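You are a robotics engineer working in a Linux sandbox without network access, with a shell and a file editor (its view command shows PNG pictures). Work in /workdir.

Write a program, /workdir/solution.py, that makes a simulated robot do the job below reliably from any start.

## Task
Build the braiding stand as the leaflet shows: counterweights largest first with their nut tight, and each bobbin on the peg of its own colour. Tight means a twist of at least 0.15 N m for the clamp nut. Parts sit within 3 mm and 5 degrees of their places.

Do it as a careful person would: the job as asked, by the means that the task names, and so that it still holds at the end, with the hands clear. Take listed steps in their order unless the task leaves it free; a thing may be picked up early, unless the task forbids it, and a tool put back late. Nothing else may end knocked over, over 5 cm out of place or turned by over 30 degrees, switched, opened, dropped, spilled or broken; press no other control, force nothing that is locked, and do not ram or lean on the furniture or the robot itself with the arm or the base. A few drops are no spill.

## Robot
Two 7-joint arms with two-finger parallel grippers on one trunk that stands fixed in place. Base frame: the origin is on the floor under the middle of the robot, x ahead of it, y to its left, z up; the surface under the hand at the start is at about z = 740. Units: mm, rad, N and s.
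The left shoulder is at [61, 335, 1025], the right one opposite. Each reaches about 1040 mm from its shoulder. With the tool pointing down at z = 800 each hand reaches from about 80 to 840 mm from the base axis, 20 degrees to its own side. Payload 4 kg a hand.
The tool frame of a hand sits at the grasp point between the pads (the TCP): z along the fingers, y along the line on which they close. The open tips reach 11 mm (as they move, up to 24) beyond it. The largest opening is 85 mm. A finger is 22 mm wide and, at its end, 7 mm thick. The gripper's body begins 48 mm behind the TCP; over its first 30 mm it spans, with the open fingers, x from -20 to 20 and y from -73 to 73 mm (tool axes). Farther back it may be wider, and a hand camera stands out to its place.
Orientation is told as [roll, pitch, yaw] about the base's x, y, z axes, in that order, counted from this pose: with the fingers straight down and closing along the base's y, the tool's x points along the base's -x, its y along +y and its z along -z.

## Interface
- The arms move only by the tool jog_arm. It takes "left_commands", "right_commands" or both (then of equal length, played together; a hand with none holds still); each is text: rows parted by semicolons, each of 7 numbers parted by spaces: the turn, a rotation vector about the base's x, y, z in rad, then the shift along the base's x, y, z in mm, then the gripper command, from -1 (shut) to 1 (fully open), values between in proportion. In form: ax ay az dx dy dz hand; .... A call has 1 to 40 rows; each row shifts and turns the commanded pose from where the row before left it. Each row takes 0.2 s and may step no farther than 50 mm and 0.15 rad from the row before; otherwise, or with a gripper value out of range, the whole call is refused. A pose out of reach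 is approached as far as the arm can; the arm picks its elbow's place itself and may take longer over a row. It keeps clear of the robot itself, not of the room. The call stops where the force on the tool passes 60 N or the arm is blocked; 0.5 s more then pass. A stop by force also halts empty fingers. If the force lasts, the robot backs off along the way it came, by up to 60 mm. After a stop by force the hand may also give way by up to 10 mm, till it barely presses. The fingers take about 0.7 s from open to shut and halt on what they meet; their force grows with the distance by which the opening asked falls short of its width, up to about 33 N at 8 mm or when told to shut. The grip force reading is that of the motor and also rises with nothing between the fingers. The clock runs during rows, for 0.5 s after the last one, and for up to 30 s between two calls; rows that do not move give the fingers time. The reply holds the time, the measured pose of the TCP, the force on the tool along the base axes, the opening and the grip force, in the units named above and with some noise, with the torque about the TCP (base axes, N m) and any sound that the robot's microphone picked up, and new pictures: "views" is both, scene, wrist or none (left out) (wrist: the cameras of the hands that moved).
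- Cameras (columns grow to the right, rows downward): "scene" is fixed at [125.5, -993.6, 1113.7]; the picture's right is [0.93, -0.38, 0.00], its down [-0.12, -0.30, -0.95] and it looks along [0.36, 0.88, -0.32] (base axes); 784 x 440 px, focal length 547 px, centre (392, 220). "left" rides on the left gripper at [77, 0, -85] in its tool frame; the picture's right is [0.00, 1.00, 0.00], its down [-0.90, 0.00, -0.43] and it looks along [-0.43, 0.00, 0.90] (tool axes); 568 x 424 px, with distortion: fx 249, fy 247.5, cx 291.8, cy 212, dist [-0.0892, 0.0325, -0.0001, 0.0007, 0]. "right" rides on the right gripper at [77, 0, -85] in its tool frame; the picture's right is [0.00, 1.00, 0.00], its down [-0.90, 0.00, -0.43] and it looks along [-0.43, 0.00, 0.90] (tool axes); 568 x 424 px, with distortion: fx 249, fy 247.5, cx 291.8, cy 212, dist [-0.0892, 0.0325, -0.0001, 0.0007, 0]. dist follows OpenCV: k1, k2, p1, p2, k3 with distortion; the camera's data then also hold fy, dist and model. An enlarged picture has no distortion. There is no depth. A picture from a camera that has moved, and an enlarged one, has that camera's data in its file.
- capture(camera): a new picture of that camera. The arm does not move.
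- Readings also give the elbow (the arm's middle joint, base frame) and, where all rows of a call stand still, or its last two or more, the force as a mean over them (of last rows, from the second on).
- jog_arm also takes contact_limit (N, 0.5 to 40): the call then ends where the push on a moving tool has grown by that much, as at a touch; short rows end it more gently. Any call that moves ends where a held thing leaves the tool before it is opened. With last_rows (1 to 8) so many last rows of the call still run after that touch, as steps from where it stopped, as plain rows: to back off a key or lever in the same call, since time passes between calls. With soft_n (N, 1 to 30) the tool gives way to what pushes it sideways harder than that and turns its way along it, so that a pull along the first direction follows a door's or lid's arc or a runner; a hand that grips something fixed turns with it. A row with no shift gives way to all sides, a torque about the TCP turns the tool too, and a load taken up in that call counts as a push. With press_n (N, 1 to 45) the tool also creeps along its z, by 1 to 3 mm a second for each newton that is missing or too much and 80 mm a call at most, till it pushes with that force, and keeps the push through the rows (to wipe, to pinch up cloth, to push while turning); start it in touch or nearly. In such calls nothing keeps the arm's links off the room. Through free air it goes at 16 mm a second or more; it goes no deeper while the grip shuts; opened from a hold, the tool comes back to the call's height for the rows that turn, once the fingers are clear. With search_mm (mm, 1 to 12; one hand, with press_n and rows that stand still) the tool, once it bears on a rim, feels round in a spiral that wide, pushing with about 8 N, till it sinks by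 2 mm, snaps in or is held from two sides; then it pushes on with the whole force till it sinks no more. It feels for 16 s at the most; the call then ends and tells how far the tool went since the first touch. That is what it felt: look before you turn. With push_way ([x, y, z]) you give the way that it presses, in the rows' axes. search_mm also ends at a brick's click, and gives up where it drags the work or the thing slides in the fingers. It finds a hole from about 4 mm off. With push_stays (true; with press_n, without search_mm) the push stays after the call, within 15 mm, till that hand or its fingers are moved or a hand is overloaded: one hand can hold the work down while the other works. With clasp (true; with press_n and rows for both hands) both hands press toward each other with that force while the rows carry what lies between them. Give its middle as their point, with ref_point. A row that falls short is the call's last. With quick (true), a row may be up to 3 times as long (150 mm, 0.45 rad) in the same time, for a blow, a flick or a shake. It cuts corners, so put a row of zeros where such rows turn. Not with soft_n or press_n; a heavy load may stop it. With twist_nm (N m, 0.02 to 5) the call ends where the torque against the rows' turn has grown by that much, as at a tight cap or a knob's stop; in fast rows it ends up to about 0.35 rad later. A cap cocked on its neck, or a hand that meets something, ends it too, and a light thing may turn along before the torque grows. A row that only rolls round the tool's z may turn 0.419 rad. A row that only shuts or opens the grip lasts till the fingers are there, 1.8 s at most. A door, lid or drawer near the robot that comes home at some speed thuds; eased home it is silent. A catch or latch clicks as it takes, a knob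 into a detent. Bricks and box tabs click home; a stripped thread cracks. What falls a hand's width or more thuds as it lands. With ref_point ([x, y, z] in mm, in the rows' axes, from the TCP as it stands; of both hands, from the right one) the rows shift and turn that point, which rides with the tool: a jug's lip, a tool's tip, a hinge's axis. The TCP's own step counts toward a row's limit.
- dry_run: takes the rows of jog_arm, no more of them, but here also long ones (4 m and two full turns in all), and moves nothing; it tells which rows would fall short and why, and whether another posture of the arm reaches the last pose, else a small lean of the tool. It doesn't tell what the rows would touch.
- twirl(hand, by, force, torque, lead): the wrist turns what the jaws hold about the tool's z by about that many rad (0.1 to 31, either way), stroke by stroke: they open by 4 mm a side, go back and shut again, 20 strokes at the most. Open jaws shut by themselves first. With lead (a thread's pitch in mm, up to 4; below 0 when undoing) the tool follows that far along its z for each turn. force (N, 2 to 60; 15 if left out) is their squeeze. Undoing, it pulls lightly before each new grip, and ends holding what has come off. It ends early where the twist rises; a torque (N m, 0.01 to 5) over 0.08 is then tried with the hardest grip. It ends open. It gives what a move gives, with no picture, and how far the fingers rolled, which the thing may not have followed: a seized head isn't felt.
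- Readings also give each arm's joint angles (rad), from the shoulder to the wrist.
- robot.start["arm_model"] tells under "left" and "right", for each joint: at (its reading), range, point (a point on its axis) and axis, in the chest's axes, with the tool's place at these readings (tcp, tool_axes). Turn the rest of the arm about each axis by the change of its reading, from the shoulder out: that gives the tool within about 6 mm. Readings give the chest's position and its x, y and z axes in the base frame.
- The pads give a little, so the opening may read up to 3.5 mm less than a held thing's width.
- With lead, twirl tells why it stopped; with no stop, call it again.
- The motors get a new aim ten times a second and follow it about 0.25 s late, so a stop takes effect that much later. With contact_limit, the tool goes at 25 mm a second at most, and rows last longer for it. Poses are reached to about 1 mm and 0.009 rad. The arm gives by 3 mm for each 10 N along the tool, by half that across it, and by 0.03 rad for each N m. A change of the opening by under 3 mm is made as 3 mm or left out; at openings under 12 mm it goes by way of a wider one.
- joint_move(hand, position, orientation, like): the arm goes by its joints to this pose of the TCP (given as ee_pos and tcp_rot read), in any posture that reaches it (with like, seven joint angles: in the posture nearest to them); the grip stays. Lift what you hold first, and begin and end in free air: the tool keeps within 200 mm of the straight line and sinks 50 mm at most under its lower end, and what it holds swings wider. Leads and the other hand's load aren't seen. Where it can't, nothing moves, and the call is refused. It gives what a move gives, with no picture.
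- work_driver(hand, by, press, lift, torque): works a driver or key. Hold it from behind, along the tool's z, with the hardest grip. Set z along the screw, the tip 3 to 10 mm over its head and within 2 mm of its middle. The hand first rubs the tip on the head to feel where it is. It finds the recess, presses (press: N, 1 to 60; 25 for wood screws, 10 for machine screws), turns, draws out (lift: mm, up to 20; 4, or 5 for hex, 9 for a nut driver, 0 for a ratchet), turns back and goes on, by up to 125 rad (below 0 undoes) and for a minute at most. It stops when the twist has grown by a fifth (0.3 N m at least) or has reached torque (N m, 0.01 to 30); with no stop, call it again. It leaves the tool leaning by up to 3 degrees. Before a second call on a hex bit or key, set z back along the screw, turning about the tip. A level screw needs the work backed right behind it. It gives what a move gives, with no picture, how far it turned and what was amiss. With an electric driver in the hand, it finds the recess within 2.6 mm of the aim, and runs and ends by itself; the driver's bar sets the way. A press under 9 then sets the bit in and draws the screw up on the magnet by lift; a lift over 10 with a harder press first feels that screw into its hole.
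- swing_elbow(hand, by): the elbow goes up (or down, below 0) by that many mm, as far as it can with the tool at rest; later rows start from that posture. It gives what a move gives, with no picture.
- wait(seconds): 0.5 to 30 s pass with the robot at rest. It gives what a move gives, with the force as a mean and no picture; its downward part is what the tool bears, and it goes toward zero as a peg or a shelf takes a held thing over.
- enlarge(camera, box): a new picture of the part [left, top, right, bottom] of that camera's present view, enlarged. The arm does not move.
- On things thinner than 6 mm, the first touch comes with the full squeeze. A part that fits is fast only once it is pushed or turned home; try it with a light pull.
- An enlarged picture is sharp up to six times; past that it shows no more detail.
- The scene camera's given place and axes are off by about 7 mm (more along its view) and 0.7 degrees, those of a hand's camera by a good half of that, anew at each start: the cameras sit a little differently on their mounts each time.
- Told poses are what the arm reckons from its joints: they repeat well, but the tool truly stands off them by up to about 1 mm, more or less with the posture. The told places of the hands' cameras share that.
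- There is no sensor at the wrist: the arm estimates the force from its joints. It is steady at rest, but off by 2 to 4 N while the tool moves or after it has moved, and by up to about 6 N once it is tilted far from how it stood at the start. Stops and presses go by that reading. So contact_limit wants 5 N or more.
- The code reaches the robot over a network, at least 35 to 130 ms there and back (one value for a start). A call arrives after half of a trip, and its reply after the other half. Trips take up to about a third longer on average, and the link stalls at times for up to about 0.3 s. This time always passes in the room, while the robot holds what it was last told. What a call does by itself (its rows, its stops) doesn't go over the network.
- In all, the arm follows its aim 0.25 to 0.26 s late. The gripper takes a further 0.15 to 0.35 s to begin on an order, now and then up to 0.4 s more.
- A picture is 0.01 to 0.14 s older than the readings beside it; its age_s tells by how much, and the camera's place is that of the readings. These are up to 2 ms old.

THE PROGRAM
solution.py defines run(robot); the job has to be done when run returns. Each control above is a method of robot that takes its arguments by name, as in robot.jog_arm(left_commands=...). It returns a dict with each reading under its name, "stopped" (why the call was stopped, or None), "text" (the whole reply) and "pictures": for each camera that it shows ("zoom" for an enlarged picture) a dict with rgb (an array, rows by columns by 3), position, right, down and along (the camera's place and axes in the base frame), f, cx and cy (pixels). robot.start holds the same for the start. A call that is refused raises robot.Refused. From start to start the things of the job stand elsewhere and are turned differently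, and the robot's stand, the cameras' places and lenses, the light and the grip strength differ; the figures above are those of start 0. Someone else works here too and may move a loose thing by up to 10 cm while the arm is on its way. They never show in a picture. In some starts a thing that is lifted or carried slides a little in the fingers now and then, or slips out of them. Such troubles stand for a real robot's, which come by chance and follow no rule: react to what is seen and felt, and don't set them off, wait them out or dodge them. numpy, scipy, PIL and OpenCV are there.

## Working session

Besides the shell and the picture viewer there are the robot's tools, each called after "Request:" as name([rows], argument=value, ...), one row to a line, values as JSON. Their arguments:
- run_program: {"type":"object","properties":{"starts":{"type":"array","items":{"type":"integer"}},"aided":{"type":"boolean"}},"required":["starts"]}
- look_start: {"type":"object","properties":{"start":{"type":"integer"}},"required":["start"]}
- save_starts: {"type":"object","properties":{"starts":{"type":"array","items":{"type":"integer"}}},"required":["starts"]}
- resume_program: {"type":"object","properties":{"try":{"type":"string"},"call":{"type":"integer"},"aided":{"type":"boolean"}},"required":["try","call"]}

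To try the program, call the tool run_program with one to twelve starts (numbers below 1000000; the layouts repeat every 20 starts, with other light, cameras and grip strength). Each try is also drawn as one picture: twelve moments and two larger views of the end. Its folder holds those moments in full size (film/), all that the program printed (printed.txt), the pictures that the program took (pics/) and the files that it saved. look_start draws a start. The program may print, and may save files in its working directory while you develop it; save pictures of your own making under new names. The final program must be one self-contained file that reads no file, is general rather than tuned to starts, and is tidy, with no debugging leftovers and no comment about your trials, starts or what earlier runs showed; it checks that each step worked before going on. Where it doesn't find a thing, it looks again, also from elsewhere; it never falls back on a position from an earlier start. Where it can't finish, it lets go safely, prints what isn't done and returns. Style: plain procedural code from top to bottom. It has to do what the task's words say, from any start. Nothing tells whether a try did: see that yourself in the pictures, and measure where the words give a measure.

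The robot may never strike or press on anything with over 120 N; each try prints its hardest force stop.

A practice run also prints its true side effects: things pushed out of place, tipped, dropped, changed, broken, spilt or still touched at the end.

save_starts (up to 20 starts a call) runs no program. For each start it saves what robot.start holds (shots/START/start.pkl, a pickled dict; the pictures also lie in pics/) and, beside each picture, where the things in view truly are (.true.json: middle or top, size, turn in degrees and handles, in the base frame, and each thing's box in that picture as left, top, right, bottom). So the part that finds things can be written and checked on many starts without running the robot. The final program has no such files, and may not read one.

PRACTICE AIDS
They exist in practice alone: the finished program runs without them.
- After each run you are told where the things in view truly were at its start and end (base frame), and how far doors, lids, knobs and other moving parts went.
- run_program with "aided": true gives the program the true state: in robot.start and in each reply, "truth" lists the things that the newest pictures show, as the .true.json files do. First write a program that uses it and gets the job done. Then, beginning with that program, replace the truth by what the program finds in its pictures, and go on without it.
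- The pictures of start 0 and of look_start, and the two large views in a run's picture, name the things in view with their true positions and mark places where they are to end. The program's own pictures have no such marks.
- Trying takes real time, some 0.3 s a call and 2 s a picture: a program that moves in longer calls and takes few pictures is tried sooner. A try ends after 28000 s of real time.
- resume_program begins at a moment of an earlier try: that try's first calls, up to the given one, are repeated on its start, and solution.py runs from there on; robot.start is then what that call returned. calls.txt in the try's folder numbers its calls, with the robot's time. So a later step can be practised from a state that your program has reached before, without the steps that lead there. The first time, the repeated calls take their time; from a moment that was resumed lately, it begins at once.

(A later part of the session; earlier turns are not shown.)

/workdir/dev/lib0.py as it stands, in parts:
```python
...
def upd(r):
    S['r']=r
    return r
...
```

View /tmp/a.png

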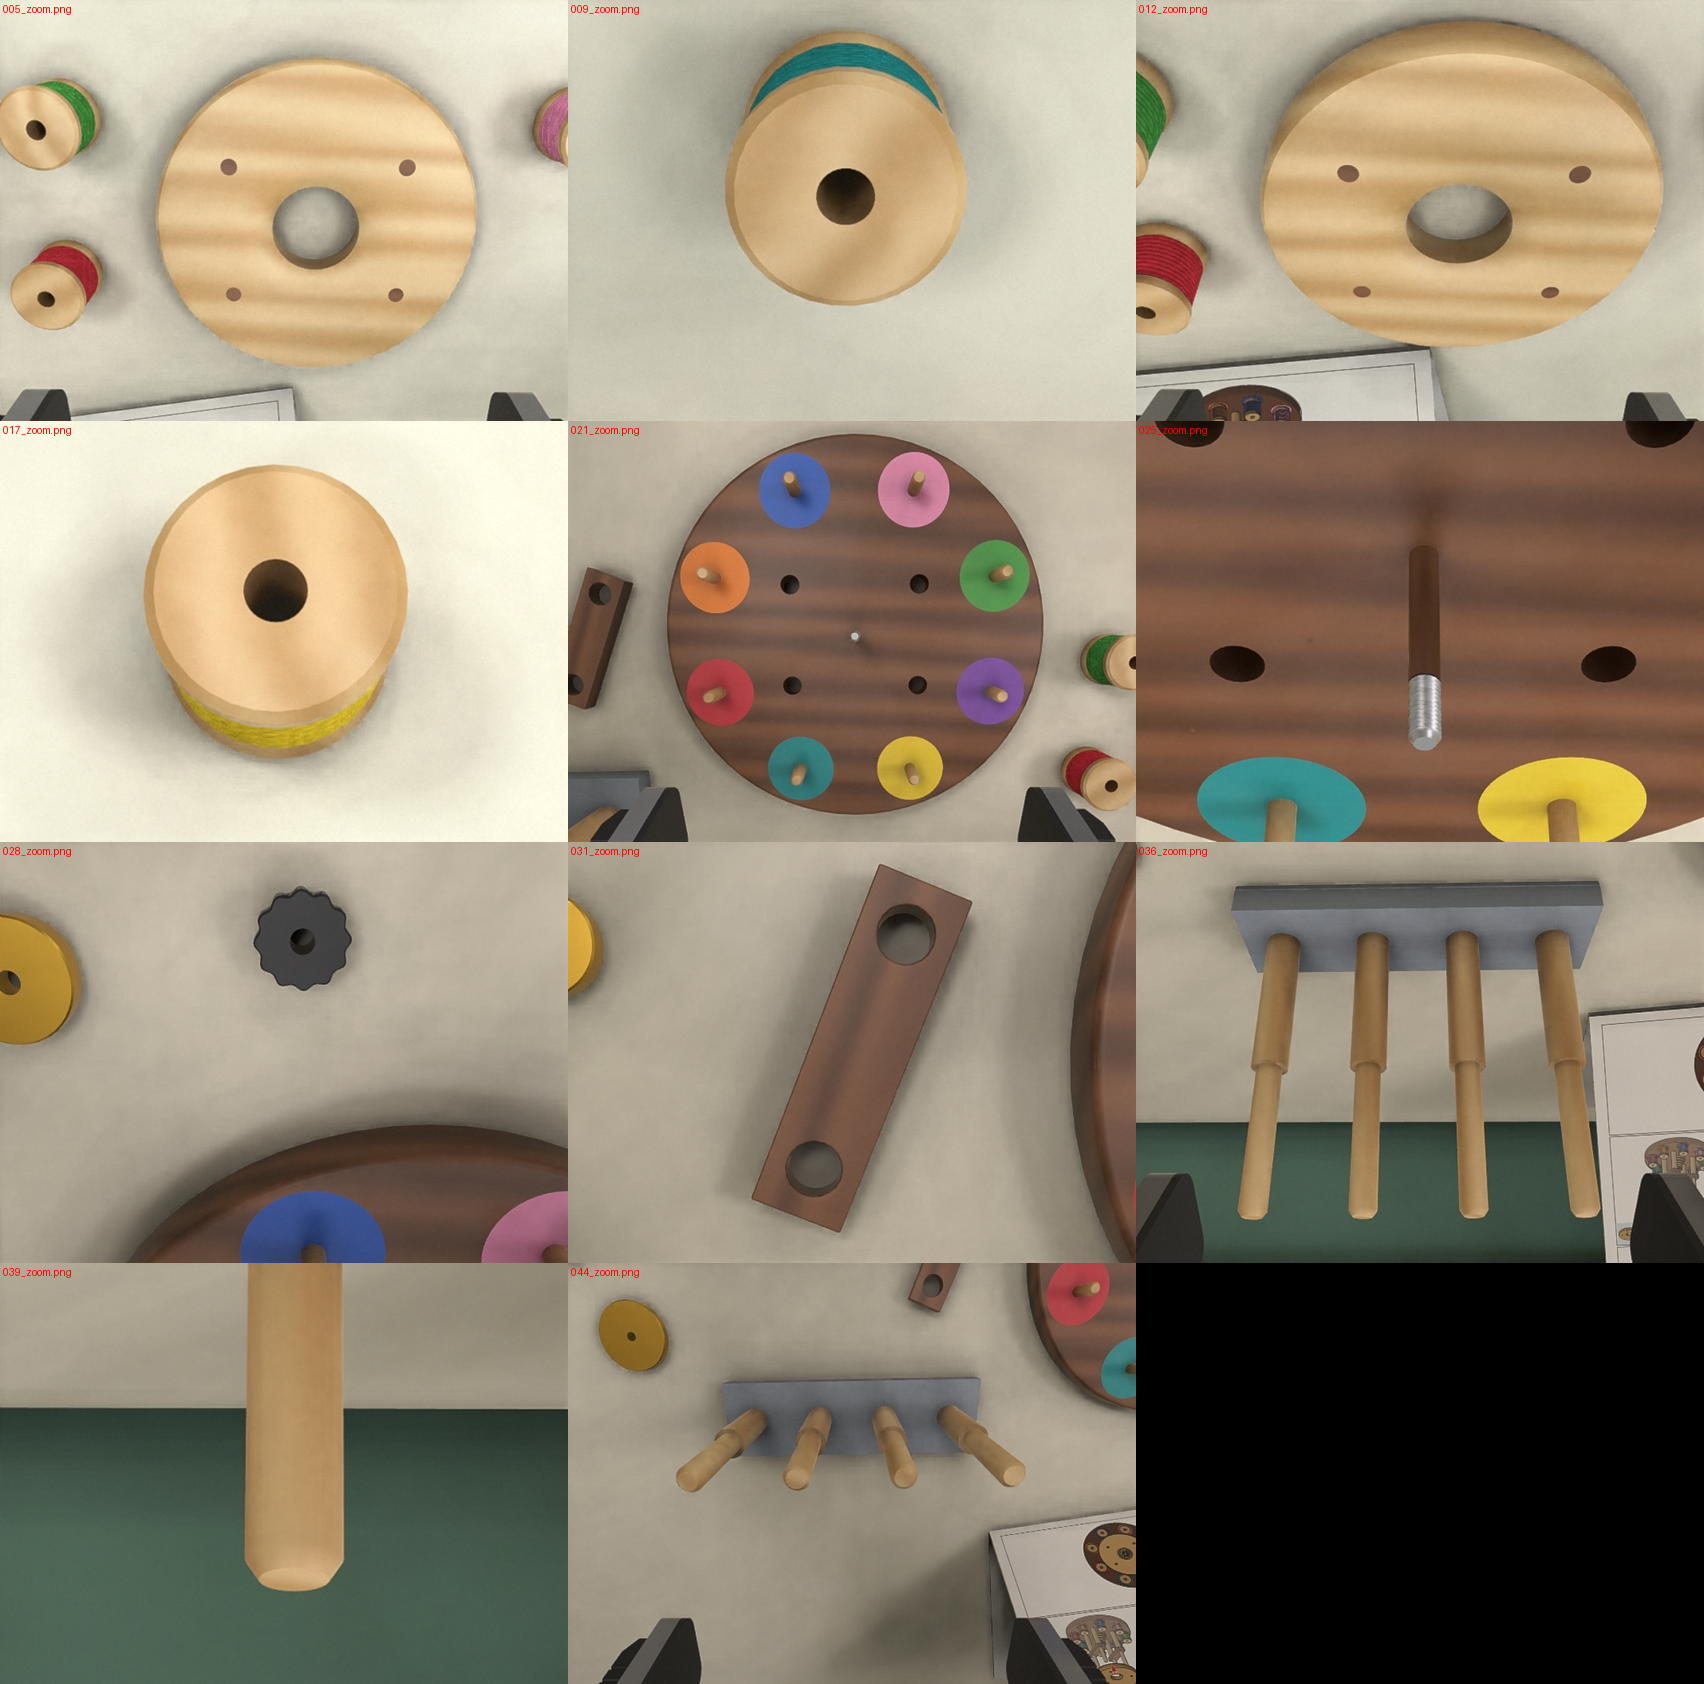

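View /workdir/runs/004_start0/pics/001_zoom.png

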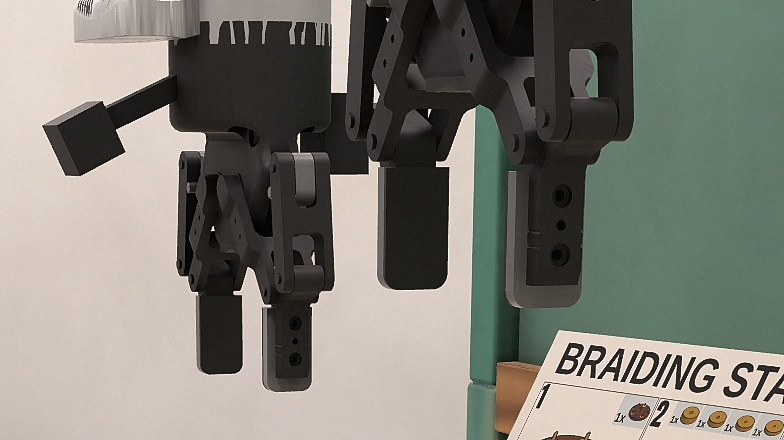

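```bash
cd /workdir; cat runs/004_start0/pics/021_zoom.json; echo; cat runs/004_start0/pics/020_right.json; echo; cat > dev/dv.py <<'E'
import json, numpy as np, cv2, pickle, glob
from PIL import Image
from scipy.spatial.transform import Rotation as Rot
def load(p):
    p=p[:-4] if p.endswith('.png') else p
    c=json.load(open(p+'.json')); c['rgb']=np.array(Image.open(p+'.png').convert('RGB')); return c
def proj(c,P):
    d=np.atleast_2d(P)-np.array(c['position'])
    x=d@np.array(c['right']);y=d@np.array(c['down']);z=d@np.array(c['along'])
    x=x/z;y=y/z
    if c.get('dist') is not None:
        k1,k2,p1,p2,k3=c['dist'];r2=x*x+y*y;k=1+k1*r2+k2*r2**2+k3*r2**3
        x,y=x*k+2*p1*x*y+p2*(r2+2*x*x),y*k+p1*(r2+2*y*y)+2*p2*x*y
    return np.stack([c['cx']+c['f']*x,c['cy']+c.get('fy',c['f'])*y],1)
def ray(c,u,v):
    x=(u-c['cx'])/c['f']; y=(v-c['cy'])/c.get('fy',c['f'])
    if c.get('dist') is not None:
        x,y=cv2.undistortPoints(np.array([[[x,y]]],float),np.eye(3),np.array(c['dist'],float))[0,0]
    return x*np.array(c['right'])+y*np.array(c['down'])+np.array(c['along'])
def bz(c,u,v,z):
    d=ray(c,u,v); o=np.array(c['position']); return o+d*(z-o[2])/d[2]
def bplane(c,u,v,p,n):
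    d=ray(c,u,v); o=np.array(c['position']); return o+d*((np.array(p)-o)@n)/(d@n)
E
cat > /tmp/t.py <<'E'
import sys; sys.path.insert(0,'dev')
from dv import *
np.set_printoptions(precision=2,suppress=True)
R0=np.diag([-1.,1,-1])
for s in range(0,20,2):
    d=pickle.load(open(f'shots/{s}/start.pkl','rb'))
    for h in('left','right'):
        c=d['pictures'][h]; R=Rot.from_euler('xyz',d[h+'_tcp_rot']).as_matrix()@R0
        C=np.array([c['right'],c['down'],c['along']]).T
        print(s,h,R.T@(np.array(c['position'])-d[h+'_ee_pos']),np.round(R.T@C[:,2],4).tolist(),c['f'],c['fy'],c['cx'],c['cy'],c['dist'])
P='runs/004_start0/pics/'
c=load(P+'021_zoom')
for z in (758,760,762):
    print(z,[bz(c,u-568,v-421,z)[:2]-[440,-85] for u,v in [(790,584),(919,583),(792,685),(917,685),(794,490),(914,489),(715,577),(994,576),(668,624),(1043,624),(759,490),(830,490),(780.5,584),(799.5,584)]])
c=load(P+'005_zoom')
for z in (754,756,758):
    print(z,[bz(c,u,v,z)[:2] for u,v in [(229,167),(407,167),(233,294),(396,295),(158,215),(476,215),(273,228),(359,228)]])
c=load(P+'012_zoom')
for z in (754,756,758):
    print(z,[bz(c,u-1136,v,z)[:2] for u,v in [(1348,173),(1580,174),(1362,292),(1550,292)]])
c=load(P+'036_zoom')
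print([bplane(c,u-1136,v-842,[570,0,0],np.array([1.,0,0])) for u,v in [(1364,1214),(1349,1205),(1378,1205),(1366,1068),(1348,1068),(1385,1068),(1372,940)]])
c=load(P+'025_zoom')
print([bplane(c,u-1136,v-421,[440,0,0],np.array([1.,0,0])) for u,v in [(1425,743),(1408,730),(1441,730),(1424,682),(1423,553),(1409,553),(1438,553)]])
c=load(P+'031_zoom')
print([bz(c,u-568,v-842,754)[:2] for u,v in [(906,934),(814,1168),(876,934),(936,934),(880,864),(972,902),(752,1198),(840,1232)]])
c=load(P+'028_zoom')
print([bz(c,u,v-842,756)[:2] for u,v in [(302,941),(254,941),(352,941),(290,941),(315,941)]])
c=load(P+'009_zoom')
print([bz(c,u-568,v,778)[:2] for u,v in [(845,196),(816,196),(875,196),(734,190),(958,190),(725,190),(967,190)]])
E
python3 /tmp/t.py
```

```text
{"position": [437.6, -84.5, 1079.3], "right": [0.0042, 1.0, -0.0036], "down": [0.9889, -0.0037, 0.1482], "along": [0.1482, -0.0042, -0.9889], "f": 472.8, "cx": 284.0, "cy": 282.8, "age_s": 0.032}
{"position": [437.6, -84.7, 1079.5], "right": [0.0038, 1.0, -0.0041], "down": [0.989, -0.0033, 0.1476], "along": [0.1476, -0.0046, -0.989], "f": 249.0, "cx": 291.8, "cy": 212.0, "fy": 247.5, "dist": [-0.0892, 0.0325, -0.0001, 0.0007, 0], "model": "radial", "age_s": 0.052}
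0 left [ 75.9   -0.05 -84.6 ] [-0.43, -0.0001, 0.9028] 249.0 247.5 291.8 212.0 [-0.09  0.03 -0.    0.    0.  ]
0 right [ 76.7   -0.08 -84.6 ] [-0.4306, -0.001, 0.9025] 249.0 247.5 291.8 212.0 [-0.09  0.03 -0.    0.    0.  ]
2 left [ 77.03  -0.81 -84.45] [-0.4298, -0.0023, 0.903] 249.0 247.5 291.8 212.0 [-0.09  0.03 -0.    0.    0.  ]
2 right [ 77.13  -0.1  -84.75] [-0.4291, -0.0013, 0.9034] 249.0 247.5 291.8 212.0 [-0.09  0.03 -0.    0.    0.  ]
4 left [ 76.03   0.82 -84.35] [-0.4311, -0.0018, 0.9024] 249.0 247.5 291.8 212.0 [-0.09  0.03 -0.    0.    0.  ]
4 right [ 76.3   0.1 -84.5] [-0.4315, 0.0005, 0.9021] 249.0 247.5 291.8 212.0 [-0.09  0.03 -0.    0.    0.  ]
6 left [ 76.73  -0.85 -84.55] [-0.4285, -0.0026, 0.9036] 249.0 247.5 291.8 212.0 [-0.09  0.03 -0.    0.    0.  ]
6 right [ 77.4  -0.3 -84.7] [-0.4293, -0.0013, 0.9032] 249.0 247.5 291.8 212.0 [-0.09  0.03 -0.    0.    0.  ]
8 left [ 76.2   -0.52 -84.1 ] [-0.431, 0.0019, 0.9024] 249.0 247.5 291.8 212.0 [-0.09  0.03 -0.    0.    0.  ]
8 right [ 75.4  -0.4 -81.3] [-0.4311, 0.0014, 0.9023] 249.0 247.5 291.8 212.0 [-0.09  0.03 -0.    0.    0.  ]
10 left [ 76.6   0.6 -84.4] [-0.431, 0.0008, 0.9023] 249.0 247.5 291.8 212.0 [-0.09  0.03 -0.    0.    0.  ]
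10 right [ 76.6  -0.1 -84.7] [-0.4312, 0.0012, 0.9023] 249.0 247.5 291.8 212.0 [-0.09  0.03 -0.    0.    0.  ]
12 left [ 76.6   -1.05 -84.3 ] [-0.4324, -0.0003, 0.9017] 249.0 247.5 291.8 212.0 [-0.09  0.03 -0.    0.    0.  ]
12 right [ 77.13  -0.32 -84.85] [-0.4312, 0.0003, 0.9023] 249.0 247.5 291.8 212.0 [-0.09  0.03 -0.    0.    0.  ]
14 left [ 77.9    0.06 -84.3 ] [-0.4307, 0.0007, 0.9026] 249.0 247.5 291.8 212.0 [-0.09  0.03 -0.    0.    0.  ]
14 right [ 76.9   0.4 -84.5] [-0.4303, 0.001, 0.9027] 249.0 247.5 291.8 212.0 [-0.09  0.03 -0.    0.    0.  ]
16 left [ 77.1   0.8 -84.7] [-0.4309, -0.0004, 0.9024] 249.0 247.5 291.8 212.0 [-0.09  0.03 -0.    0.    0.  ]
16 right [ 75.3    0.65 -81.8 ] [-0.4306, -0.0002, 0.9025] 249.0 247.5 291.8 212.0 [-0.09  0.03 -0.    0.    0.  ]
18 left [ 77.1  -0.8 -84.4] [-0.4309, 0.0018, 0.9024] 249.0 247.5 291.8 212.0 [-0.09  0.03 -0.    0.    0.  ]
18 right [ 77.2  -0.1 -84.2] [-0.431, 0.0023, 0.9024] 249.0 247.5 291.8 212.0 [-0.09  0.03 -0.    0.    0.  ]
758 [array([-34.63, -41.59]), array([-34.89,  43.8 ]), array([ 32.61, -41.82]), array([32.93, 43.57]), array([-93.57, -37.61]), array([-93.78,  39.61]), array([-39.37, -91.1 ]), array([-39.16,  93.19]), array([  -8.86, -124.13]), array([ -7.78, 127.2 ]), array([-93.69, -60.16]), array([-93.45, -14.43]), array([-34.66, -47.88]), array([-34.6 , -35.29])]
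760 [array([-34.43, -41.33]), array([-34.68,  43.53]), array([ 32.39, -41.55]), array([32.71, 43.3 ]), array([-93.  , -37.38]), array([-93.21,  39.36]), array([-39.14, -90.53]), array([-38.93,  92.61]), array([  -8.82, -123.35]), array([ -7.75, 126.41]), array([-93.12, -59.79]), array([-92.88, -14.34]), array([-34.46, -47.58]), array([-34.4 , -35.07])]
762 [array([-34.23, -41.06]), array([-34.48,  43.27]), array([ 32.17, -41.29]), array([32.49, 43.04]), array([-92.44, -37.14]), array([-92.64,  39.12]), array([-38.91, -89.96]), array([-38.7 ,  92.03]), array([  -8.77, -122.58]), array([ -7.72, 125.62]), array([-92.55, -59.41]), array([-92.32, -14.24]), array([-34.26, -47.28]), array([-34.2 , -34.85])]
754 [array([476.14, 173.4 ]), array([476.09, 257.52]), array([542.03, 172.79]), array([542.55, 257.47]), array([499.62, 137.71]), array([499.53, 293.28]), array([506.23, 193.9 ]), array([506.21, 236.38])]
756 [array([475.69, 173.59]), array([475.64, 257.13]), array([541.12, 172.98]), array([541.64, 257.07]), array([499.01, 138.15]), array([498.92, 292.64]), array([505.57, 193.95]), array([505.55, 236.13])]
758 [array([475.24, 173.78]), array([475.19, 256.74]), array([540.21, 173.18]), array([540.73, 256.68]), array([498.4 , 138.59]), array([498.31, 292.  ]), array([504.91, 194.  ]), array([504.89, 235.89])]
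754 [array([479.69, 173.15]), array([480.15, 257.77]), array([546.06, 173.15]), array([546.13, 257.5 ])]
756 [array([478.12, 173.45]), array([478.57, 257.12]), array([543.74, 173.45]), array([543.81, 256.85])]
758 [array([476.54, 173.75]), array([476.99, 256.47]), array([541.42, 173.75]), array([541.48, 256.21])]
[array([ 570.  , -368.23,  923.49]), array([ 570.  , -375.72,  919.08]), array([ 570.  , -361.55,  919.12]), array([ 570.  , -369.97,  844.16]), array([ 570.  , -379.77,  844.12]), array([ 570.  , -359.63,  844.2 ]), array([ 570.  , -369.29,  756.93])]
[array([440.  , -84.73, 810.7 ]), array([440.  , -87.8 , 807.75]), array([440.  , -81.83, 807.75]), array([440.  , -84.86, 796.42]), array([440.  , -84.95, 762.13]), array([440.  , -87.8 , 762.14]), array([440.  , -81.89, 762.13])]
[array([ 410.95, -255.74]), array([ 472.17, -279.97]), array([ 410.94, -263.51]), array([ 410.95, -247.97]), array([ 393.57, -262.56]), array([ 402.97, -238.82]), array([ 480.39, -296.85]), array([ 489.83, -272.99])]
[array([ 256.11, -126.19]), array([ 256.11, -138.78]), array([ 256.1 , -113.09]), array([ 256.11, -129.34]), array([ 256.1 , -122.79])]
[array([351.19, 284.82]), array([351.19, 280.72]), array([351.19, 289.06]), array([350.32, 269.16]), array([350.32, 300.75]), array([350.32, 267.89]), array([350.32, 302.02])]
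```

```bash
cd /workdir; cat dev/lib0.py > solution.py; cat >> solution.py <<'E'
import time
def show(tag,r,h='right'):
    print(tag,r['t'],r[h+'_ee_pos'],r[h+'_tcp_rot'],r[h+'_wrist_force'],r[h+'_finger_gap'],r['stopped'])
def run(robot):
    upd(robot.start)
    t0=time.time()
    p0=np.array(robot.start['right_ee_pos'])
    r=upd(robot.jog_arm(right_commands=';'.join(['0 0 0.14 0 10 -15 1']*8)))
    print('exp',p0+[0,80,-120]); show('a',r)
    for i in range(3): show('wait',robot.wait(seconds=0.5))
    for i in range(3): show('zero',robot.jog_arm(right_commands='0 0 0 0 0 0 1'))
    for i in range(6): show('+.3x',robot.jog_arm(right_commands='0 0 0 0.3 0 0 1'))
    for i in range(6): show('-.3x',robot.jog_arm(right_commands='0 0 0 -0.3 0 0 1'))
    for i in range(3): show('+1y',robot.jog_arm(right_commands='0 0 0 0 1 0 1'))
    for i in range(3): show('-1y',robot.jog_arm(right_commands='0 0 0 0 -1 0 1'))
    for i in range(4): show('rx',robot.jog_arm(right_commands='0.004 0 0 0 0 0 1'))
    for i in range(4): show('-rx',robot.jog_arm(right_commands='-0.004 0 0 0 0 0 1'))
    print('wall',time.time()-t0); t0=time.time()
    for i in range(2):
        show('down',robot.jog_arm(right_commands='0 0 0 0 0 -20 1;0 0 0 0 0 -20 1',contact_limit=6))
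        show('up',robot.jog_arm(right_commands='0 0 0 0 0 20 1;0 0 0 0 0 20 1'))
    print('wall',time.time()-t0); t0=time.time()
    for i in range(3):
        r=robot.capture(camera='right'); c=r['pictures']['right']; print(c['position'],c['right'],c['along'],list(r.keys()))
    print('wall',time.time()-t0); t0=time.time()
    for b in ([0,0,568,424],[200,100,342,206],[100,50,400,150]):
        r=robot.enlarge(camera='right',box=b); c=r['pictures']['zoom']; print({k:v for k,v in c.items() if k!='rgb'},c['rgb'].shape,r['text'])
    print('wall',time.time()-t0); t0=time.time()
    print(robot.dry_run(right_commands='0 0 -1.5 0 0 0 1;0 0 -1.0 0 0 0 1;0 0 0 500 0 0 1'))
    robot.wait(seconds=20)
    print('wall',time.time()-t0); t0=time.time()
E
```

```text
(no output)
```

Request:
run_program(starts=[0])

```text
start 0: the program ran to its end; ended at 55 s after 45 calls; force stops 0; side effects: none; picture: runs/005_start0/film.png
truly, at the start (base frame, mm): round stand base middle [440.0, -85.0, 776.0], turned -90.0 degrees; largest counterweight middle [507.0, -518.0, 744.0], turned 157.0 degrees; large counterweight middle [424.0, -431.0, 744.0], turned 141.0 degrees; small counterweight middle [269.0, -208.0, 744.0], turned 11.0 degrees; smallest counterweight middle [413.0, -353.0, 744.0], turned 20.0 degrees; stand leg middle [569.0, -261.0, 835.0], turned -89.0 degrees; stand leg middle [570.0, -315.0, 835.0], turned -89.0 degrees; stand leg middle [571.0, -369.0, 835.0], turned -89.0 degrees; stand leg middle [571.0, -423.0, 835.0], turned -89.0 degrees; leg rail middle [442.0, -269.0, 747.0], turned -112.0 degrees; leg rail middle [408.0, -543.0, 747.0], turned 66.0 degrees; weighted bobbin middle [539.0, 84.0, 759.0], turned -15.0 degrees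; weighted bobbin middle [354.0, 286.0, 759.0], turned -175.0 degrees; weighted bobbin middle [306.0, 458.0, 759.0], turned -111.0 degrees; weighted bobbin middle [290.0, 191.0, 759.0], turned 125.0 degrees; weighted bobbin middle [458.0, 93.0, 759.0], turned 58.0 degrees
truly, at the end (base frame, mm): round stand base middle [440.0, -85.0, 776.0], turned -90.0 degrees; largest counterweight middle [507.0, -518.0, 744.0], turned 157.0 degrees; large counterweight middle [424.0, -431.0, 744.0], turned 141.0 degrees; small counterweight middle [269.0, -208.0, 744.0], turned 11.0 degrees; smallest counterweight middle [413.0, -353.0, 744.0], turned 20.0 degrees; stand leg middle [569.0, -261.0, 835.0], turned -89.0 degrees; stand leg middle [570.0, -315.0, 835.0], turned -89.0 degrees; stand leg middle [571.0, -369.0, 835.0], turned -89.0 degrees; stand leg middle [571.0, -423.0, 835.0], turned -89.0 degrees; leg rail middle [442.0, -269.0, 747.0], turned -112.0 degrees; leg rail middle [408.0, -543.0, 747.0], turned 66.0 degrees; weighted bobbin middle [539.0, 84.0, 759.0], turned -15.0 degrees; weighted bobbin middle [354.0, 286.0, 759.0], turned -175.0 degrees; weighted bobbin middle [306.0, 458.0, 759.0], turned -111.0 degrees; weighted bobbin middle [290.0, 191.0, 759.0], turned 125.0 degrees; weighted bobbin middle [458.0, 93.0, 759.0], turned 58.0 degrees
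[0.004, -0.009, 1.122] [0.8, 0.5, -1.0] 85.1 None
rx 24.4 [450.4, -223.1, 951.7] [0.004, -0.009, 1.122] [0.7, 0.4, -1.1] 85.1 None
-rx 25.2 [450.4, -223.1, 951.7] [0.004, -0.009, 1.12] [0.8, 0.4, -1.2] 85.1 None
-rx 26.0 [450.4, -223.1, 951.7] [0.004, -0.009, 1.122] [0.7, 0.4, -1.2] 85.1 None
-rx 26.7 [450.4, -223.2, 951.6] [0.003, 0.0, 1.121] [0.9, 0.2, -1.3] 85.1 None
-rx 27.5 [450.4, -223.0, 951.7] [0.003, 0.0, 1.121] [0.9, 0.3, -1.4] 85.1 None
wall 27.420595407485962
down 29.9 [451.0, -222.8, 910.9] [0.003, 0.0, 1.122] [-0.2, 0.7, -1.0] 85.1 None
up 30.9 [450.2, -223.3, 951.7] [0.002, -0.002, 1.121] [-0.1, 0.2, -2.1] 85.1 None
down 33.0 [450.4, -222.9, 911.1] [0.003, 0.0, 1.122] [0.3, -1.1, -0.9] 85.1 None
up 34.0 [450.2, -222.8, 952.1] [0.002, -0.002, 1.121] [0.3, -1.1, -1.9] 85.1 None
wall 6.05415940284729
[ 417.2 -292.6 1036.1] [-0.9002  0.4354  0.0024] [ 0.1862  0.3897 -0.9019] ['stopped', 'text', 'taken', 'pictures']
[ 417.3 -292.5 1035.9] [-0.9003  0.4353  0.0025] [ 0.1859  0.3896 -0.902 ] ['stopped', 'text', 'taken', 'pictures']
[ 417.3 -292.5 1035.8] [-0.9003  0.4352  0.0025] [ 0.1858  0.3895 -0.9021] ['stopped', 'text', 'taken', 'pictures']
wall 2.782090902328491
{'position': array([ 417.3, -292.5, 1035.8]), 'right': array([-0.9004,  0.4351,  0.0026]), 'down': array([0.3936, 0.8118, 0.4315]), 'along': array([ 0.1856,  0.3895, -0.9021]), 'f': 233.3, 'cx': 291.3, 'cy': 210.4, 'age_s': 0.042} (421, 568, 3) 0.94 times; it has an f, cx and cy of its own
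{'position': array([ 417.3, -292.6, 1035.9]), 'right': array([-0.9004,  0.4349,  0.0029]), 'down': array([0.3936, 0.8119, 0.4313]), 'along': array([ 0.1852,  0.3894, -0.9022]), 'f': 954.2, 'cx': 366.9, 'cy': 444.2, 'age_s': 0.055} (421, 568, 3) 3.83 times; it has an f, cx and cy of its own
{'position': array([ 417.3, -292.6, 1035.9]), 'right': array([-0.9004,  0.435 ,  0.003 ]), 'down': array([0.3936, 0.8118, 0.4314]), 'along': array([ 0.1852,  0.3895, -0.9022]), 'f': 445.3, 'cx': 365.5, 'cy': 412.4, 'age_s': 0.025} (421, 568, 3) 1.79 times; it has an f, cx and cy of its own
wall 2.2316536903381348
{'stopped': None, 'text': 'right hand would fall short: row 3 (row 3: joint 4 at its end (1 is at the shoulder); short by 201.0 mm and 0.0 rad; no clear posture reaches the last pose from here)', 'right hand would fall short': 'row 3 (row 3: joint 4 at its end (1 is at the shoulder); short by 201.0 mm and 0.0 rad; no clear posture reaches the last pose from here)', 'pictures': {}}
wall 15.182828187942505
```

```bash
cd /workdir; cat runs/005_start0/printed.txt | cut -c1-900
```

```text
exp [ 450.5 -222.9  951.5]
a 2.2 [450.4, -222.9, 951.5] [0.004, 0.0, 1.124] [0.0, 0.8, -0.5] 85.1 None
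wait 3.2 [450.6, -222.9, 951.4] [0.003, 0.0, 1.122] [-0.2, 0.8, -0.4] 85.1 None
wait 4.3 [450.6, -223.0, 951.4] [0.003, 0.0, 1.122] [-0.2, 0.7, -0.7] 85.1 None
wait 5.4 [450.6, -222.9, 951.4] [0.003, 0.0, 1.122] [-0.2, 0.6, -0.6] 85.1 None
zero 6.1 [450.6, -222.9, 951.4] [0.003, 0.0, 1.122] [-0.1, 0.5, -0.4] 85.1 None
zero 6.9 [450.6, -222.9, 951.4] [0.003, 0.0, 1.122] [-0.2, 0.6, -0.4] 85.1 None
zero 7.7 [450.6, -223.0, 951.3] [0.003, 0.0, 1.122] [-0.1, 0.7, -0.6] 85.1 None
+.3x 8.4 [450.6, -222.9, 951.4] [0.003, 0.0, 1.122] [-0.1, 0.6, -0.6] 85.1 None
+.3x 9.2 [450.6, -222.9, 951.4] [0.003, 0.0, 1.122] [0.0, 0.6, -0.7] 85.1 None
+.3x 9.9 [451.5, -223.6, 951.4] [0.003, 0.0, 1.121] [-0.1, 0.4, -0.6] 85.1 None
+.3x 10.7 [451.4, -223.5, 951.4] [0.003, 0.0, 1.121] [0.0, 0.6, -0.6] 85.1 None
+.3x 11.5 [451.5, -222.4, 951.3] [0.003, 0.0, 1.121] [-0.2, 0.1, -0.5] 85.1 None
+.3x 12.2 [452.7, -223.0, 951.5] [0.003, 0.0, 1.121] [0.2, 0.2, -1.2] 85.1 None
-.3x 13.0 [452.6, -222.9, 951.4] [0.003, 0.0, 1.121] [0.1, 0.2, -1.1] 85.1 None
-.3x 13.8 [451.6, -222.5, 951.5] [0.003, 0.0, 1.122] [0.5, 0.5, -1.4] 85.1 None
-.3x 14.5 [451.6, -222.5, 951.4] [0.003, 0.0, 1.121] [0.6, 0.4, -1.4] 85.1 None
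-.3x 15.3 [451.6, -222.5, 951.4] [0.003, 0.0, 1.121] [0.5, 0.4, -1.3] 85.1 None
-.3x 16.1 [450.3, -223.1, 951.4] [0.003, -0.002, 1.121] [0.7, 0.3, -1.4] 85.1 None
-.3x 16.8 [450.3, -223.0, 951.3] [0.003, 0.0, 1.121] [0.8, 0.2, -1.4] 85.1 None
+1y 17.6 [450.7, -222.2, 951.5] [0.003, 0.0, 1.122] [0.6, 0.1, -1.2] 85.1 None
+1y 18.4 [450.1, -220.8, 951.5] [0.003, 0.0, 1.122] [0.5, 0.3, -1.7] 85.1 None
+1y 19.1 [450.7, -220.0, 951.3] [0.003, 0.0, 1.122] [0.8, 0.4, -1.7] 85.1 None
-1y 19.9 [450.1, -221.1, 951.4] [0.003, -0.002, 1.121] [0.6, 0.2, -1.8] 85.1 None
-1y 20.6 [450.8, -222.6, 951.5] [0.003, 0.0, 1.121] [0.6, 0.2, -1.6] 85.1 None
-1y 21.4 [450.4, -223.4, 951.5] [0.003, -0.002, 1.121] [0.9, 0.6, -1.5] 85.1 None
rx 22.1 [450.4, -223.4, 951.5] [0.003, 0.0, 1.121] [0.8, 0.5, -1.5] 85.1 None
rx 22.9 [450.4, -223.0, 951.7] [0.004, -0.01, 1.122] [0.9, 0.4, -0.9] 85.1 None
rx 23.7 [450.4, -223.1, 951.7] [0.004, -0.009, 1.122] [0.8, 0.5, -1.0] 85.1 None
rx 24.4 [450.4, -223.1, 951.7] [0.004, -0.009, 1.122] [0.7, 0.4, -1.1] 85.1 None
-rx 25.2 [450.4, -223.1, 951.7] [0.004, -0.009, 1.12] [0.8, 0.4, -1.2] 85.1 None
-rx 26.0 [450.4, -223.1, 951.7] [0.004, -0.009, 1.122] [0.7, 0.4, -1.2] 85.1 None
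-rx 26.7 [450.4, -223.2, 951.6] [0.003, 0.0, 1.121] [0.9, 0.2, -1.3] 85.1 None
-rx 27.5 [450.4, -223.0, 951.7] [0.003, 0.0, 1.121] [0.9, 0.3, -1.4] 85.1 None
wall 27.420595407485962
down 29.9 [451.0, -222.8, 910.9] [0.003, 0.0, 1.122] [-0.2, 0.7, -1.0] 85.1 None
up 30.9 [450.2, -223.3, 951.7] [0.002, -0.002, 1.121] [-0.1, 0.2, -2.1] 85.1 None
down 33.0 [450.4, -222.9, 911.1] [0.003, 0.0, 1.122] [0.3, -1.1, -0.9] 85.1 None
up 34.0 [450.2, -222.8, 952.1] [0.002, -0.002, 1.121] [0.3, -1.1, -1.9] 85.1 None
wall 6.05415940284729
[ 417.2 -292.6 1036.1] [-0.9002  0.4354  0.0024] [ 0.1862  0.3897 -0.9019] ['stopped', 'text', 'taken', 'pictures']
[ 417.3 -292.5 1035.9] [-0.9003  0.4353  0.0025] [ 0.1859  0.3896 -0.902 ] ['stopped', 'text', 'taken', 'pictures']
[ 417.3 -292.5 1035.8] [-0.9003  0.4352  0.0025] [ 0.1858  0.3895 -0.9021] ['stopped', 'text', 'taken', 'pictures']
wall 2.782090902328491
{'position': array([ 417.3, -292.5, 1035.8]), 'right': array([-0.9004,  0.4351,  0.0026]), 'down': array([0.3936, 0.8118, 0.4315]), 'along': array([ 0.1856,  0.3895, -0.9021]), 'f': 233.3, 'cx': 291.3, 'cy': 210.4, 'age_s': 0.042} (421, 568, 3) 0.94 times; it has an f, cx and cy of its own
{'position': array([ 417.3, -292.6, 1035.9]), 'right': array([-0.9004,  0.4349,  0.0029]), 'down': array([0.3936, 0.8119, 0.4313]), 'along': array([ 0.1852,  0.3894, -0.9022]), 'f': 954.2, 'cx': 366.9, 'cy': 444.2, 'age_s': 0.055} (421, 568, 3) 3.83 times; it has an f, cx and cy of its own
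{'position': array([ 417.3, -292.6, 1035.9]), 'right': array([-0.9004,  0.435 ,  0.003 ]), 'down': array([0.3936, 0.8118, 0.4314]), 'along': array([ 0.1852,  0.3895, -0.9022]), 'f': 445.3, 'cx': 365.5, 'cy': 412.4, 'age_s': 0.025} (421, 568, 3) 1.79 times; it has an f, cx and cy of its own
wall 2.2316536903381348
{'stopped': None, 'text': 'right hand would fall short: row 3 (row 3: joint 4 at its end (1 is at the shoulder); short by 201.0 mm and 0.0 rad; no clear posture reaches the last pose from here)', 'right hand would fall short': 'row 3 (row 3: joint 4 at its end (1 is at the shoulder); short by 201.0 mm and 0.0 rad; no clear posture reaches the last pose from here)', 'pictures': {}}
wall 15.182828187942505
```

```bash
cd /workdir; cat > solution.py <<'E'
import numpy as np, pickle
from scipy.spatial.transform import Rotation as Rot
R0=np.diag([-1.,1,-1])
SH={'left':np.array([61,335,1025.]),'right':np.array([58,-334,1025.])}
A={}
LOG=[]
def ori(yaw,tilt=0):
    return Rot.from_euler('z',yaw,degrees=True).as_matrix()@Rot.from_euler('y',tilt,degrees=True).as_matrix()@R0
def rows(h,tg,n):
    p0,y0,t0=A[h]; p,y,t=tg; out=[]; Ra=ori(y0,t0)
    for i in range(1,n+1):
        Rb=ori(y0+(y-y0)*i/n,t0+(t-t0)*i/n)
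        out.append(' '.join(f'{v:.5f}' for v in [*Rot.from_matrix(Rb@Ra.T).as_rotvec(),*((np.array(p)-p0)/n),1])); Ra=Rb
    A[h]=(np.array(p,float),y,t)
    return ';'.join(out)
def go(robot,tag,views,**tg):
    n=1
    for h,(p,y,t) in tg.items():
        n=max(n,int(np.ceil(np.linalg.norm(np.array(p)-A[h][0])/48)),int(np.ceil(np.hypot(y-A[h][1],t-A[h][2])/8.3)))
    r=robot.jog_arm(**{h+'_commands':rows(h,t,n) for h,t in tg.items()},views=views)
    r=dict(r); r['tag']=tag; r['tg']=tg
    for h in tg:
        e=np.linalg.norm(r[h+'_ee_pos']-A[h][0])
        if e>3 or r['stopped']: print(tag,h,'short',e,r['stopped'])
    LOG.append(r)
    return r
def run(robot):
    s=robot.start; LOG.append(dict(s,tag='start'))
    for h in SH: A[h]=(np.array(s[h+'_ee_pos'],float),0,0)
    B=np.array([t for t in s['truth'] if 'base' in t['name']][0]['centre'])
    go(robot,'s1','both',left=([400,400,1090],35,14),right=([400,-380,1090],0,14))
    go(robot,'s2','wrist',left=([620,360,1060],25,4),right=([620,-330,1060],0,4))
    for h in ('right','left'):
        o='left' if h=='right' else 'right'
        d=B[:2]-SH[h][:2]; az=np.degrees(np.arctan2(d[1],d[0])); u=d/np.linalg.norm(d)
        for k,(rel,tilt) in enumerate([(25,-12),(100,14),(190,18),(270,-5)]):
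            R=ori(az+rel,tilt)
            cam=np.array([B[0],B[1],762])-260*(R@np.array([-0.33,0,0.944]))
            p=cam-R@np.array([77,0,-85.])
            while np.linalg.norm(p-309*R[:,2]-SH[h])>705: p[:2]-=5*u
            if k==0:
                go(robot,'via','none',**{h:([p[0],p[1],1020],az+rel,tilt),o:([380,430*np.sign(SH[o][1]),1090],45 if o=='left' else 100,0)})
            go(robot,'c'+h,'wrist',**{h:(p,az+rel,tilt)})
            if k==1:
                LOG.append(dict(robot.enlarge(camera=h,box=[130,40,450,280]),tag='z'+h))
        go(robot,'up','none',**{h:([p[0]-60*u[0],p[1]-60*u[1],1020],az+200,0)})
    for r in LOG:
        for c in r['pictures'].values(): c['rgb']=c['rgb'].astype(np.uint8)
    pickle.dump(LOG,open('log.pkl','wb'))
E
```

```text
(no output)
```

Request:
run_program(starts=[0,10,5,16], aided=true)

```text
start 0: the program ran to its end; ended at 33 s after 16 calls; force stops 0; side effects: none; picture: runs/006_start0/film.png
truly, at the start (base frame, mm): round stand base middle [440.0, -85.0, 776.0], turned -90.0 degrees; largest counterweight middle [507.0, -518.0, 744.0], turned 157.0 degrees; large counterweight middle [424.0, -431.0, 744.0], turned 141.0 degrees; small counterweight middle [269.0, -208.0, 744.0], turned 11.0 degrees; smallest counterweight middle [413.0, -353.0, 744.0], turned 20.0 degrees; stand leg middle [569.0, -261.0, 835.0], turned -89.0 degrees; stand leg middle [570.0, -315.0, 835.0], turned -89.0 degrees; stand leg middle [571.0, -369.0, 835.0], turned -89.0 degrees; stand leg middle [571.0, -423.0, 835.0], turned -89.0 degrees; leg rail middle [442.0, -269.0, 747.0], turned -112.0 degrees; leg rail middle [408.0, -543.0, 747.0], turned 66.0 degrees; weighted bobbin middle [539.0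, 84.0, 759.0], turned -15.0 degrees; weighted bobbin middle [354.0, 286.0, 759.0], turned -175.0 degrees; weighted bobbin middle [306.0, 458.0, 759.0], turned -111.0 degrees; weighted bobbin middle [290.0, 191.0, 759.0], turned 125.0 degrees; weighted bobbin middle [458.0, 93.0, 759.0], turned 58.0 degrees
truly, at the end (base frame, mm): round stand base middle [440.0, -85.0, 776.0], turned -90.0 degrees; largest counterweight middle [507.0, -518.0, 744.0], turned 157.0 degrees; large counterweight middle [424.0, -431.0, 744.0], turned 141.0 degrees; small counterweight middle [269.0, -208.0, 744.0], turned 11.0 degrees; smallest counterweight middle [413.0, -353.0, 744.0], turned 20.0 degrees; stand leg middle [569.0, -261.0, 835.0], turned -89.0 degrees; stand leg middle [570.0, -315.0, 835.0], turned -89.0 degrees; stand leg middle [571.0, -369.0, 835.0], turned -89.0 degrees; stand leg middle [571.0, -423.0, 835.0], turned -89.0 degrees; leg rail middle [442.0, -269.0, 747.0], turned -112.0 degrees; leg rail middle [408.0, -543.0, 747.0], turned 66.0 degrees; weighted bobbin middle [539.0, 84.0, 759.0], turned -15.0 degrees; weighted bobbin middle [354.0, 286.0, 759.0], turned -175.0 degrees; weighted bobbin middle [306.0, 458.0, 759.0], turned -111.0 degrees; weighted bobbin middle [290.0, 191.0, 759.0], turned 125.0 degrees; weighted bobbin middle [458.0, 93.0, 759.0], turned 58.0 degrees
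cright right short 27.419550977120334 None
cright right short 23.58837562911346 None
cright right short 27.553253849729646 None
up right short 27.108334180199375 None
via right short 27.11899703160132 None

start 10: the program ran to its end; ended at 31 s after 16 calls; force stops 0; side effects: none; picture: runs/006_start10/film.png
truly, at the start (base frame, mm): round stand base middle [679.0, -16.0, 776.0], turned -84.0 degrees; largest counterweight middle [557.0, -536.0, 744.0], turned -52.0 degrees; large counterweight middle [467.0, -189.0, 744.0], turned -155.0 degrees; small counterweight middle [571.0, -437.0, 744.0], turned -39.0 degrees; smallest counterweight middle [512.0, -355.0, 744.0], turned -129.0 degrees; stand leg middle [712.0, -272.0, 835.0], turned -92.0 degrees; stand leg middle [710.0, -326.0, 835.0], turned -92.0 degrees; stand leg middle [708.0, -380.0, 835.0], turned -92.0 degrees; stand leg middle [707.0, -434.0, 835.0], turned -92.0 degrees; leg rail middle [586.0, -339.0, 747.0], turned -4.0 degrees; leg rail middle [639.0, -226.0, 747.0], turned -6.0 degrees; weighted bobbin middle [500.0, 298.0, 759.0], turned -121.0 degrees; weighted bobbin middle [525.0, 234.0, 759.0], turned -110.0 degrees; weighted bobbin middle [479.0, 129.0, 759.0], turned -35.0 degrees; weighted bobbin middle [566.0, 294.0, 759.0], turned -87.0 degrees; weighted bobbin middle [687.0, 443.0, 759.0], turned -77.0 degrees
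truly, at the end (base frame, mm): round stand base middle [679.0, -16.0, 776.0], turned -84.0 degrees; largest counterweight middle [557.0, -536.0, 744.0], turned -52.0 degrees; large counterweight middle [467.0, -189.0, 744.0], turned -155.0 degrees; small counterweight middle [571.0, -437.0, 744.0], turned -39.0 degrees; smallest counterweight middle [512.0, -355.0, 744.0], turned -129.0 degrees; stand leg middle [712.0, -272.0, 835.0], turned -92.0 degrees; stand leg middle [710.0, -326.0, 835.0], turned -92.0 degrees; stand leg middle [708.0, -380.0, 835.0], turned -92.0 degrees; stand leg middle [707.0, -434.0, 835.0], turned -92.0 degrees; leg rail middle [586.0, -339.0, 747.0], turned -4.0 degrees; leg rail middle [639.0, -226.0, 747.0], turned -6.0 degrees; weighted bobbin middle [500.0, 298.0, 759.0], turned -121.0 degrees; weighted bobbin middle [525.0, 234.0, 759.0], turned -110.0 degrees; weighted bobbin middle [479.0, 129.0, 759.0], turned -35.0 degrees; weighted bobbin middle [566.0, 294.0, 759.0], turned -87.0 degrees; weighted bobbin middle [687.0, 443.0, 759.0], turned -77.0 degrees
via right short 10.888526239996066 None
cright right short 10.690273621035216 None
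cright right short 60.20540710858147 None
cright right short 16.445299450507534 None
cright right short 49.73201189452151 None
up right short 49.46382617140724 None
via right short 49.44734573260731 None

start 5: the program ran to its end; ended at 34 s after 16 calls; force stops 0; side effects: none; picture: runs/006_start5/film.png
truly, at the start (base frame, mm): round stand base middle [483.0, -4.0, 776.0], turned -167.0 degrees; largest counterweight middle [319.0, -274.0, 744.0], turned -121.0 degrees; large counterweight middle [470.0, -287.0, 744.0], turned -58.0 degrees; small counterweight middle [356.0, -421.0, 744.0], turned -175.0 degrees; smallest counterweight middle [385.0, -520.0, 744.0], turned 24.0 degrees; stand leg middle [562.0, -207.0, 835.0], turned -94.0 degrees; stand leg middle [558.0, -260.0, 835.0], turned -94.0 degrees; stand leg middle [554.0, -314.0, 835.0], turned -94.0 degrees; stand leg middle [550.0, -368.0, 835.0], turned -94.0 degrees; leg rail middle [489.0, -474.0, 747.0], turned -137.0 degrees; leg rail middle [348.0, -194.0, 747.0], turned -99.0 degrees; weighted bobbin middle [346.0, 339.0, 759.0], turned -72.0 degrees; weighted bobbin middle [391.0, 504.0, 759.0], turned 146.0 degrees; weighted bobbin middle [403.0, 410.0, 759.0], turned 47.0 degrees; weighted bobbin middle [308.0, 457.0, 759.0], turned -131.0 degrees; weighted bobbin middle [257.0, 184.0, 759.0], turned -178.0 degrees
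truly, at the end (base frame, mm): round stand base middle [483.0, -4.0, 776.0], turned -167.0 degrees; largest counterweight middle [319.0, -274.0, 744.0], turned -121.0 degrees; large counterweight middle [470.0, -287.0, 744.0], turned -58.0 degrees; small counterweight middle [356.0, -421.0, 744.0], turned -175.0 degrees; smallest counterweight middle [385.0, -520.0, 744.0], turned 24.0 degrees; stand leg middle [562.0, -207.0, 835.0], turned -94.0 degrees; stand leg middle [558.0, -260.0, 835.0], turned -94.0 degrees; stand leg middle [554.0, -314.0, 835.0], turned -94.0 degrees; stand leg middle [550.0, -368.0, 835.0], turned -94.0 degrees; leg rail middle [489.0, -474.0, 747.0], turned -137.0 degrees; leg rail middle [348.0, -194.0, 747.0], turned -99.0 degrees; weighted bobbin middle [346.0, 339.0, 759.0], turned -72.0 degrees; weighted bobbin middle [391.0, 504.0, 759.0], turned 146.0 degrees; weighted bobbin middle [403.0, 410.0, 759.0], turned 47.0 degrees; weighted bobbin middle [308.0, 457.0, 759.0], turned -131.0 degrees; weighted bobbin middle [257.0, 184.0, 759.0], turned -178.0 degrees
cright right short 37.33893977707591 None
cright right short 14.668960976396665 None
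cright right short 36.178951487551736 None
up right short 36.58654989740017 None
via right short 37.409357118239825 None

start 16: the program ran to its end; ended at 35 s after 16 calls; force stops 0; side effects: none; picture: runs/006_start16/film.png
truly, at the start (base frame, mm): round stand base middle [615.0, 85.0, 776.0], turned -178.0 degrees; largest counterweight middle [544.0, -272.0, 744.0], turned 18.0 degrees; large counterweight middle [409.0, -116.0, 744.0], turned 110.0 degrees; small counterweight middle [617.0, -343.0, 744.0], turned -99.0 degrees; smallest counterweight middle [601.0, -94.0, 744.0], turned -106.0 degrees; stand leg middle [743.0, -139.0, 835.0], turned -107.0 degrees; stand leg middle [727.0, -191.0, 835.0], turned -107.0 degrees; stand leg middle [712.0, -243.0, 835.0], turned -107.0 degrees; stand leg middle [697.0, -294.0, 835.0], turned -107.0 degrees; leg rail middle [453.0, -304.0, 747.0], turned -30.0 degrees; leg rail middle [531.0, -158.0, 747.0], turned 9.0 degrees; weighted bobbin middle [770.0, 291.0, 759.0], turned 105.0 degrees; weighted bobbin middle [450.0, 130.0, 759.0], turned -92.0 degrees; weighted bobbin middle [387.0, 316.0, 759.0], turned 119.0 degrees; weighted bobbin middle [437.0, 456.0, 759.0], turned 44.0 degrees; weighted bobbin middle [548.0, 551.0, 759.0], turned -92.0 degrees
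truly, at the end (base frame, mm): round stand base middle [615.0, 85.0, 776.0], turned -178.0 degrees; largest counterweight middle [544.0, -272.0, 744.0], turned 18.0 degrees; large counterweight middle [409.0, -116.0, 744.0], turned 110.0 degrees; small counterweight middle [617.0, -343.0, 744.0], turned -99.0 degrees; smallest counterweight middle [601.0, -94.0, 744.0], turned -106.0 degrees; stand leg middle [743.0, -139.0, 835.0], turned -107.0 degrees; stand leg middle [727.0, -191.0, 835.0], turned -107.0 degrees; stand leg middle [712.0, -243.0, 835.0], turned -107.0 degrees; stand leg middle [697.0, -294.0, 835.0], turned -107.0 degrees; leg rail middle [453.0, -304.0, 747.0], turned -30.0 degrees; leg rail middle [531.0, -158.0, 747.0], turned 9.0 degrees; weighted bobbin middle [770.0, 291.0, 759.0], turned 105.0 degrees; weighted bobbin middle [450.0, 130.0, 759.0], turned -92.0 degrees; weighted bobbin middle [387.0, 316.0, 759.0], turned 119.0 degrees; weighted bobbin middle [437.0, 456.0, 759.0], turned 44.0 degrees; weighted bobbin middle [548.0, 551.0, 759.0], turned -92.0 degrees
via right short 3.3070920572404034 None
cright right short 102.04680397356204 None
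cright right short 113.28572137039053 None
cright right short 102.01859293674137 None
cright right short 107.64272438531867 None
up right short 107.67882362372329 None
via right short 107.68704657478536 None
```

```bash
cd /workdir; ls runs runs/006*; cat runs/00[6-9]*/printed.txt | cut -c1-300
```

```text
runs:
002_start0
003_start5
004_start0
005_start0
006_start0
006_start10
006_start16
006_start5

runs/006_start0:
calls.txt
film
film.png
log.pkl
pics
printed.txt
solution.py

runs/006_start10:
calls.txt
film
film.png
log.pkl
pics
printed.txt
solution.py

runs/006_start16:
calls.txt
film
film.png
log.pkl
pics
printed.txt
solution.py

runs/006_start5:
calls.txt
film
film.png
log.pkl
pics
printed.txt
solution.py
cright right short 27.419550977120334 None
cright right short 23.58837562911346 None
cright right short 27.553253849729646 None
up right short 27.108334180199375 None
via right short 27.11899703160132 None
via right short 10.888526239996066 None
cright right short 10.690273621035216 None
cright right short 60.20540710858147 None
cright right short 16.445299450507534 None
cright right short 49.73201189452151 None
up right short 49.46382617140724 None
via right short 49.44734573260731 None
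via right short 3.3070920572404034 None
cright right short 102.04680397356204 None
cright right short 113.28572137039053 None
cright right short 102.01859293674137 None
cright right short 107.64272438531867 None
up right short 107.67882362372329 None
via right short 107.68704657478536 None
cright right short 37.33893977707591 None
cright right short 14.668960976396665 None
cright right short 36.178951487551736 None
up right short 36.58654989740017 None
via right short 37.409357118239825 None
```

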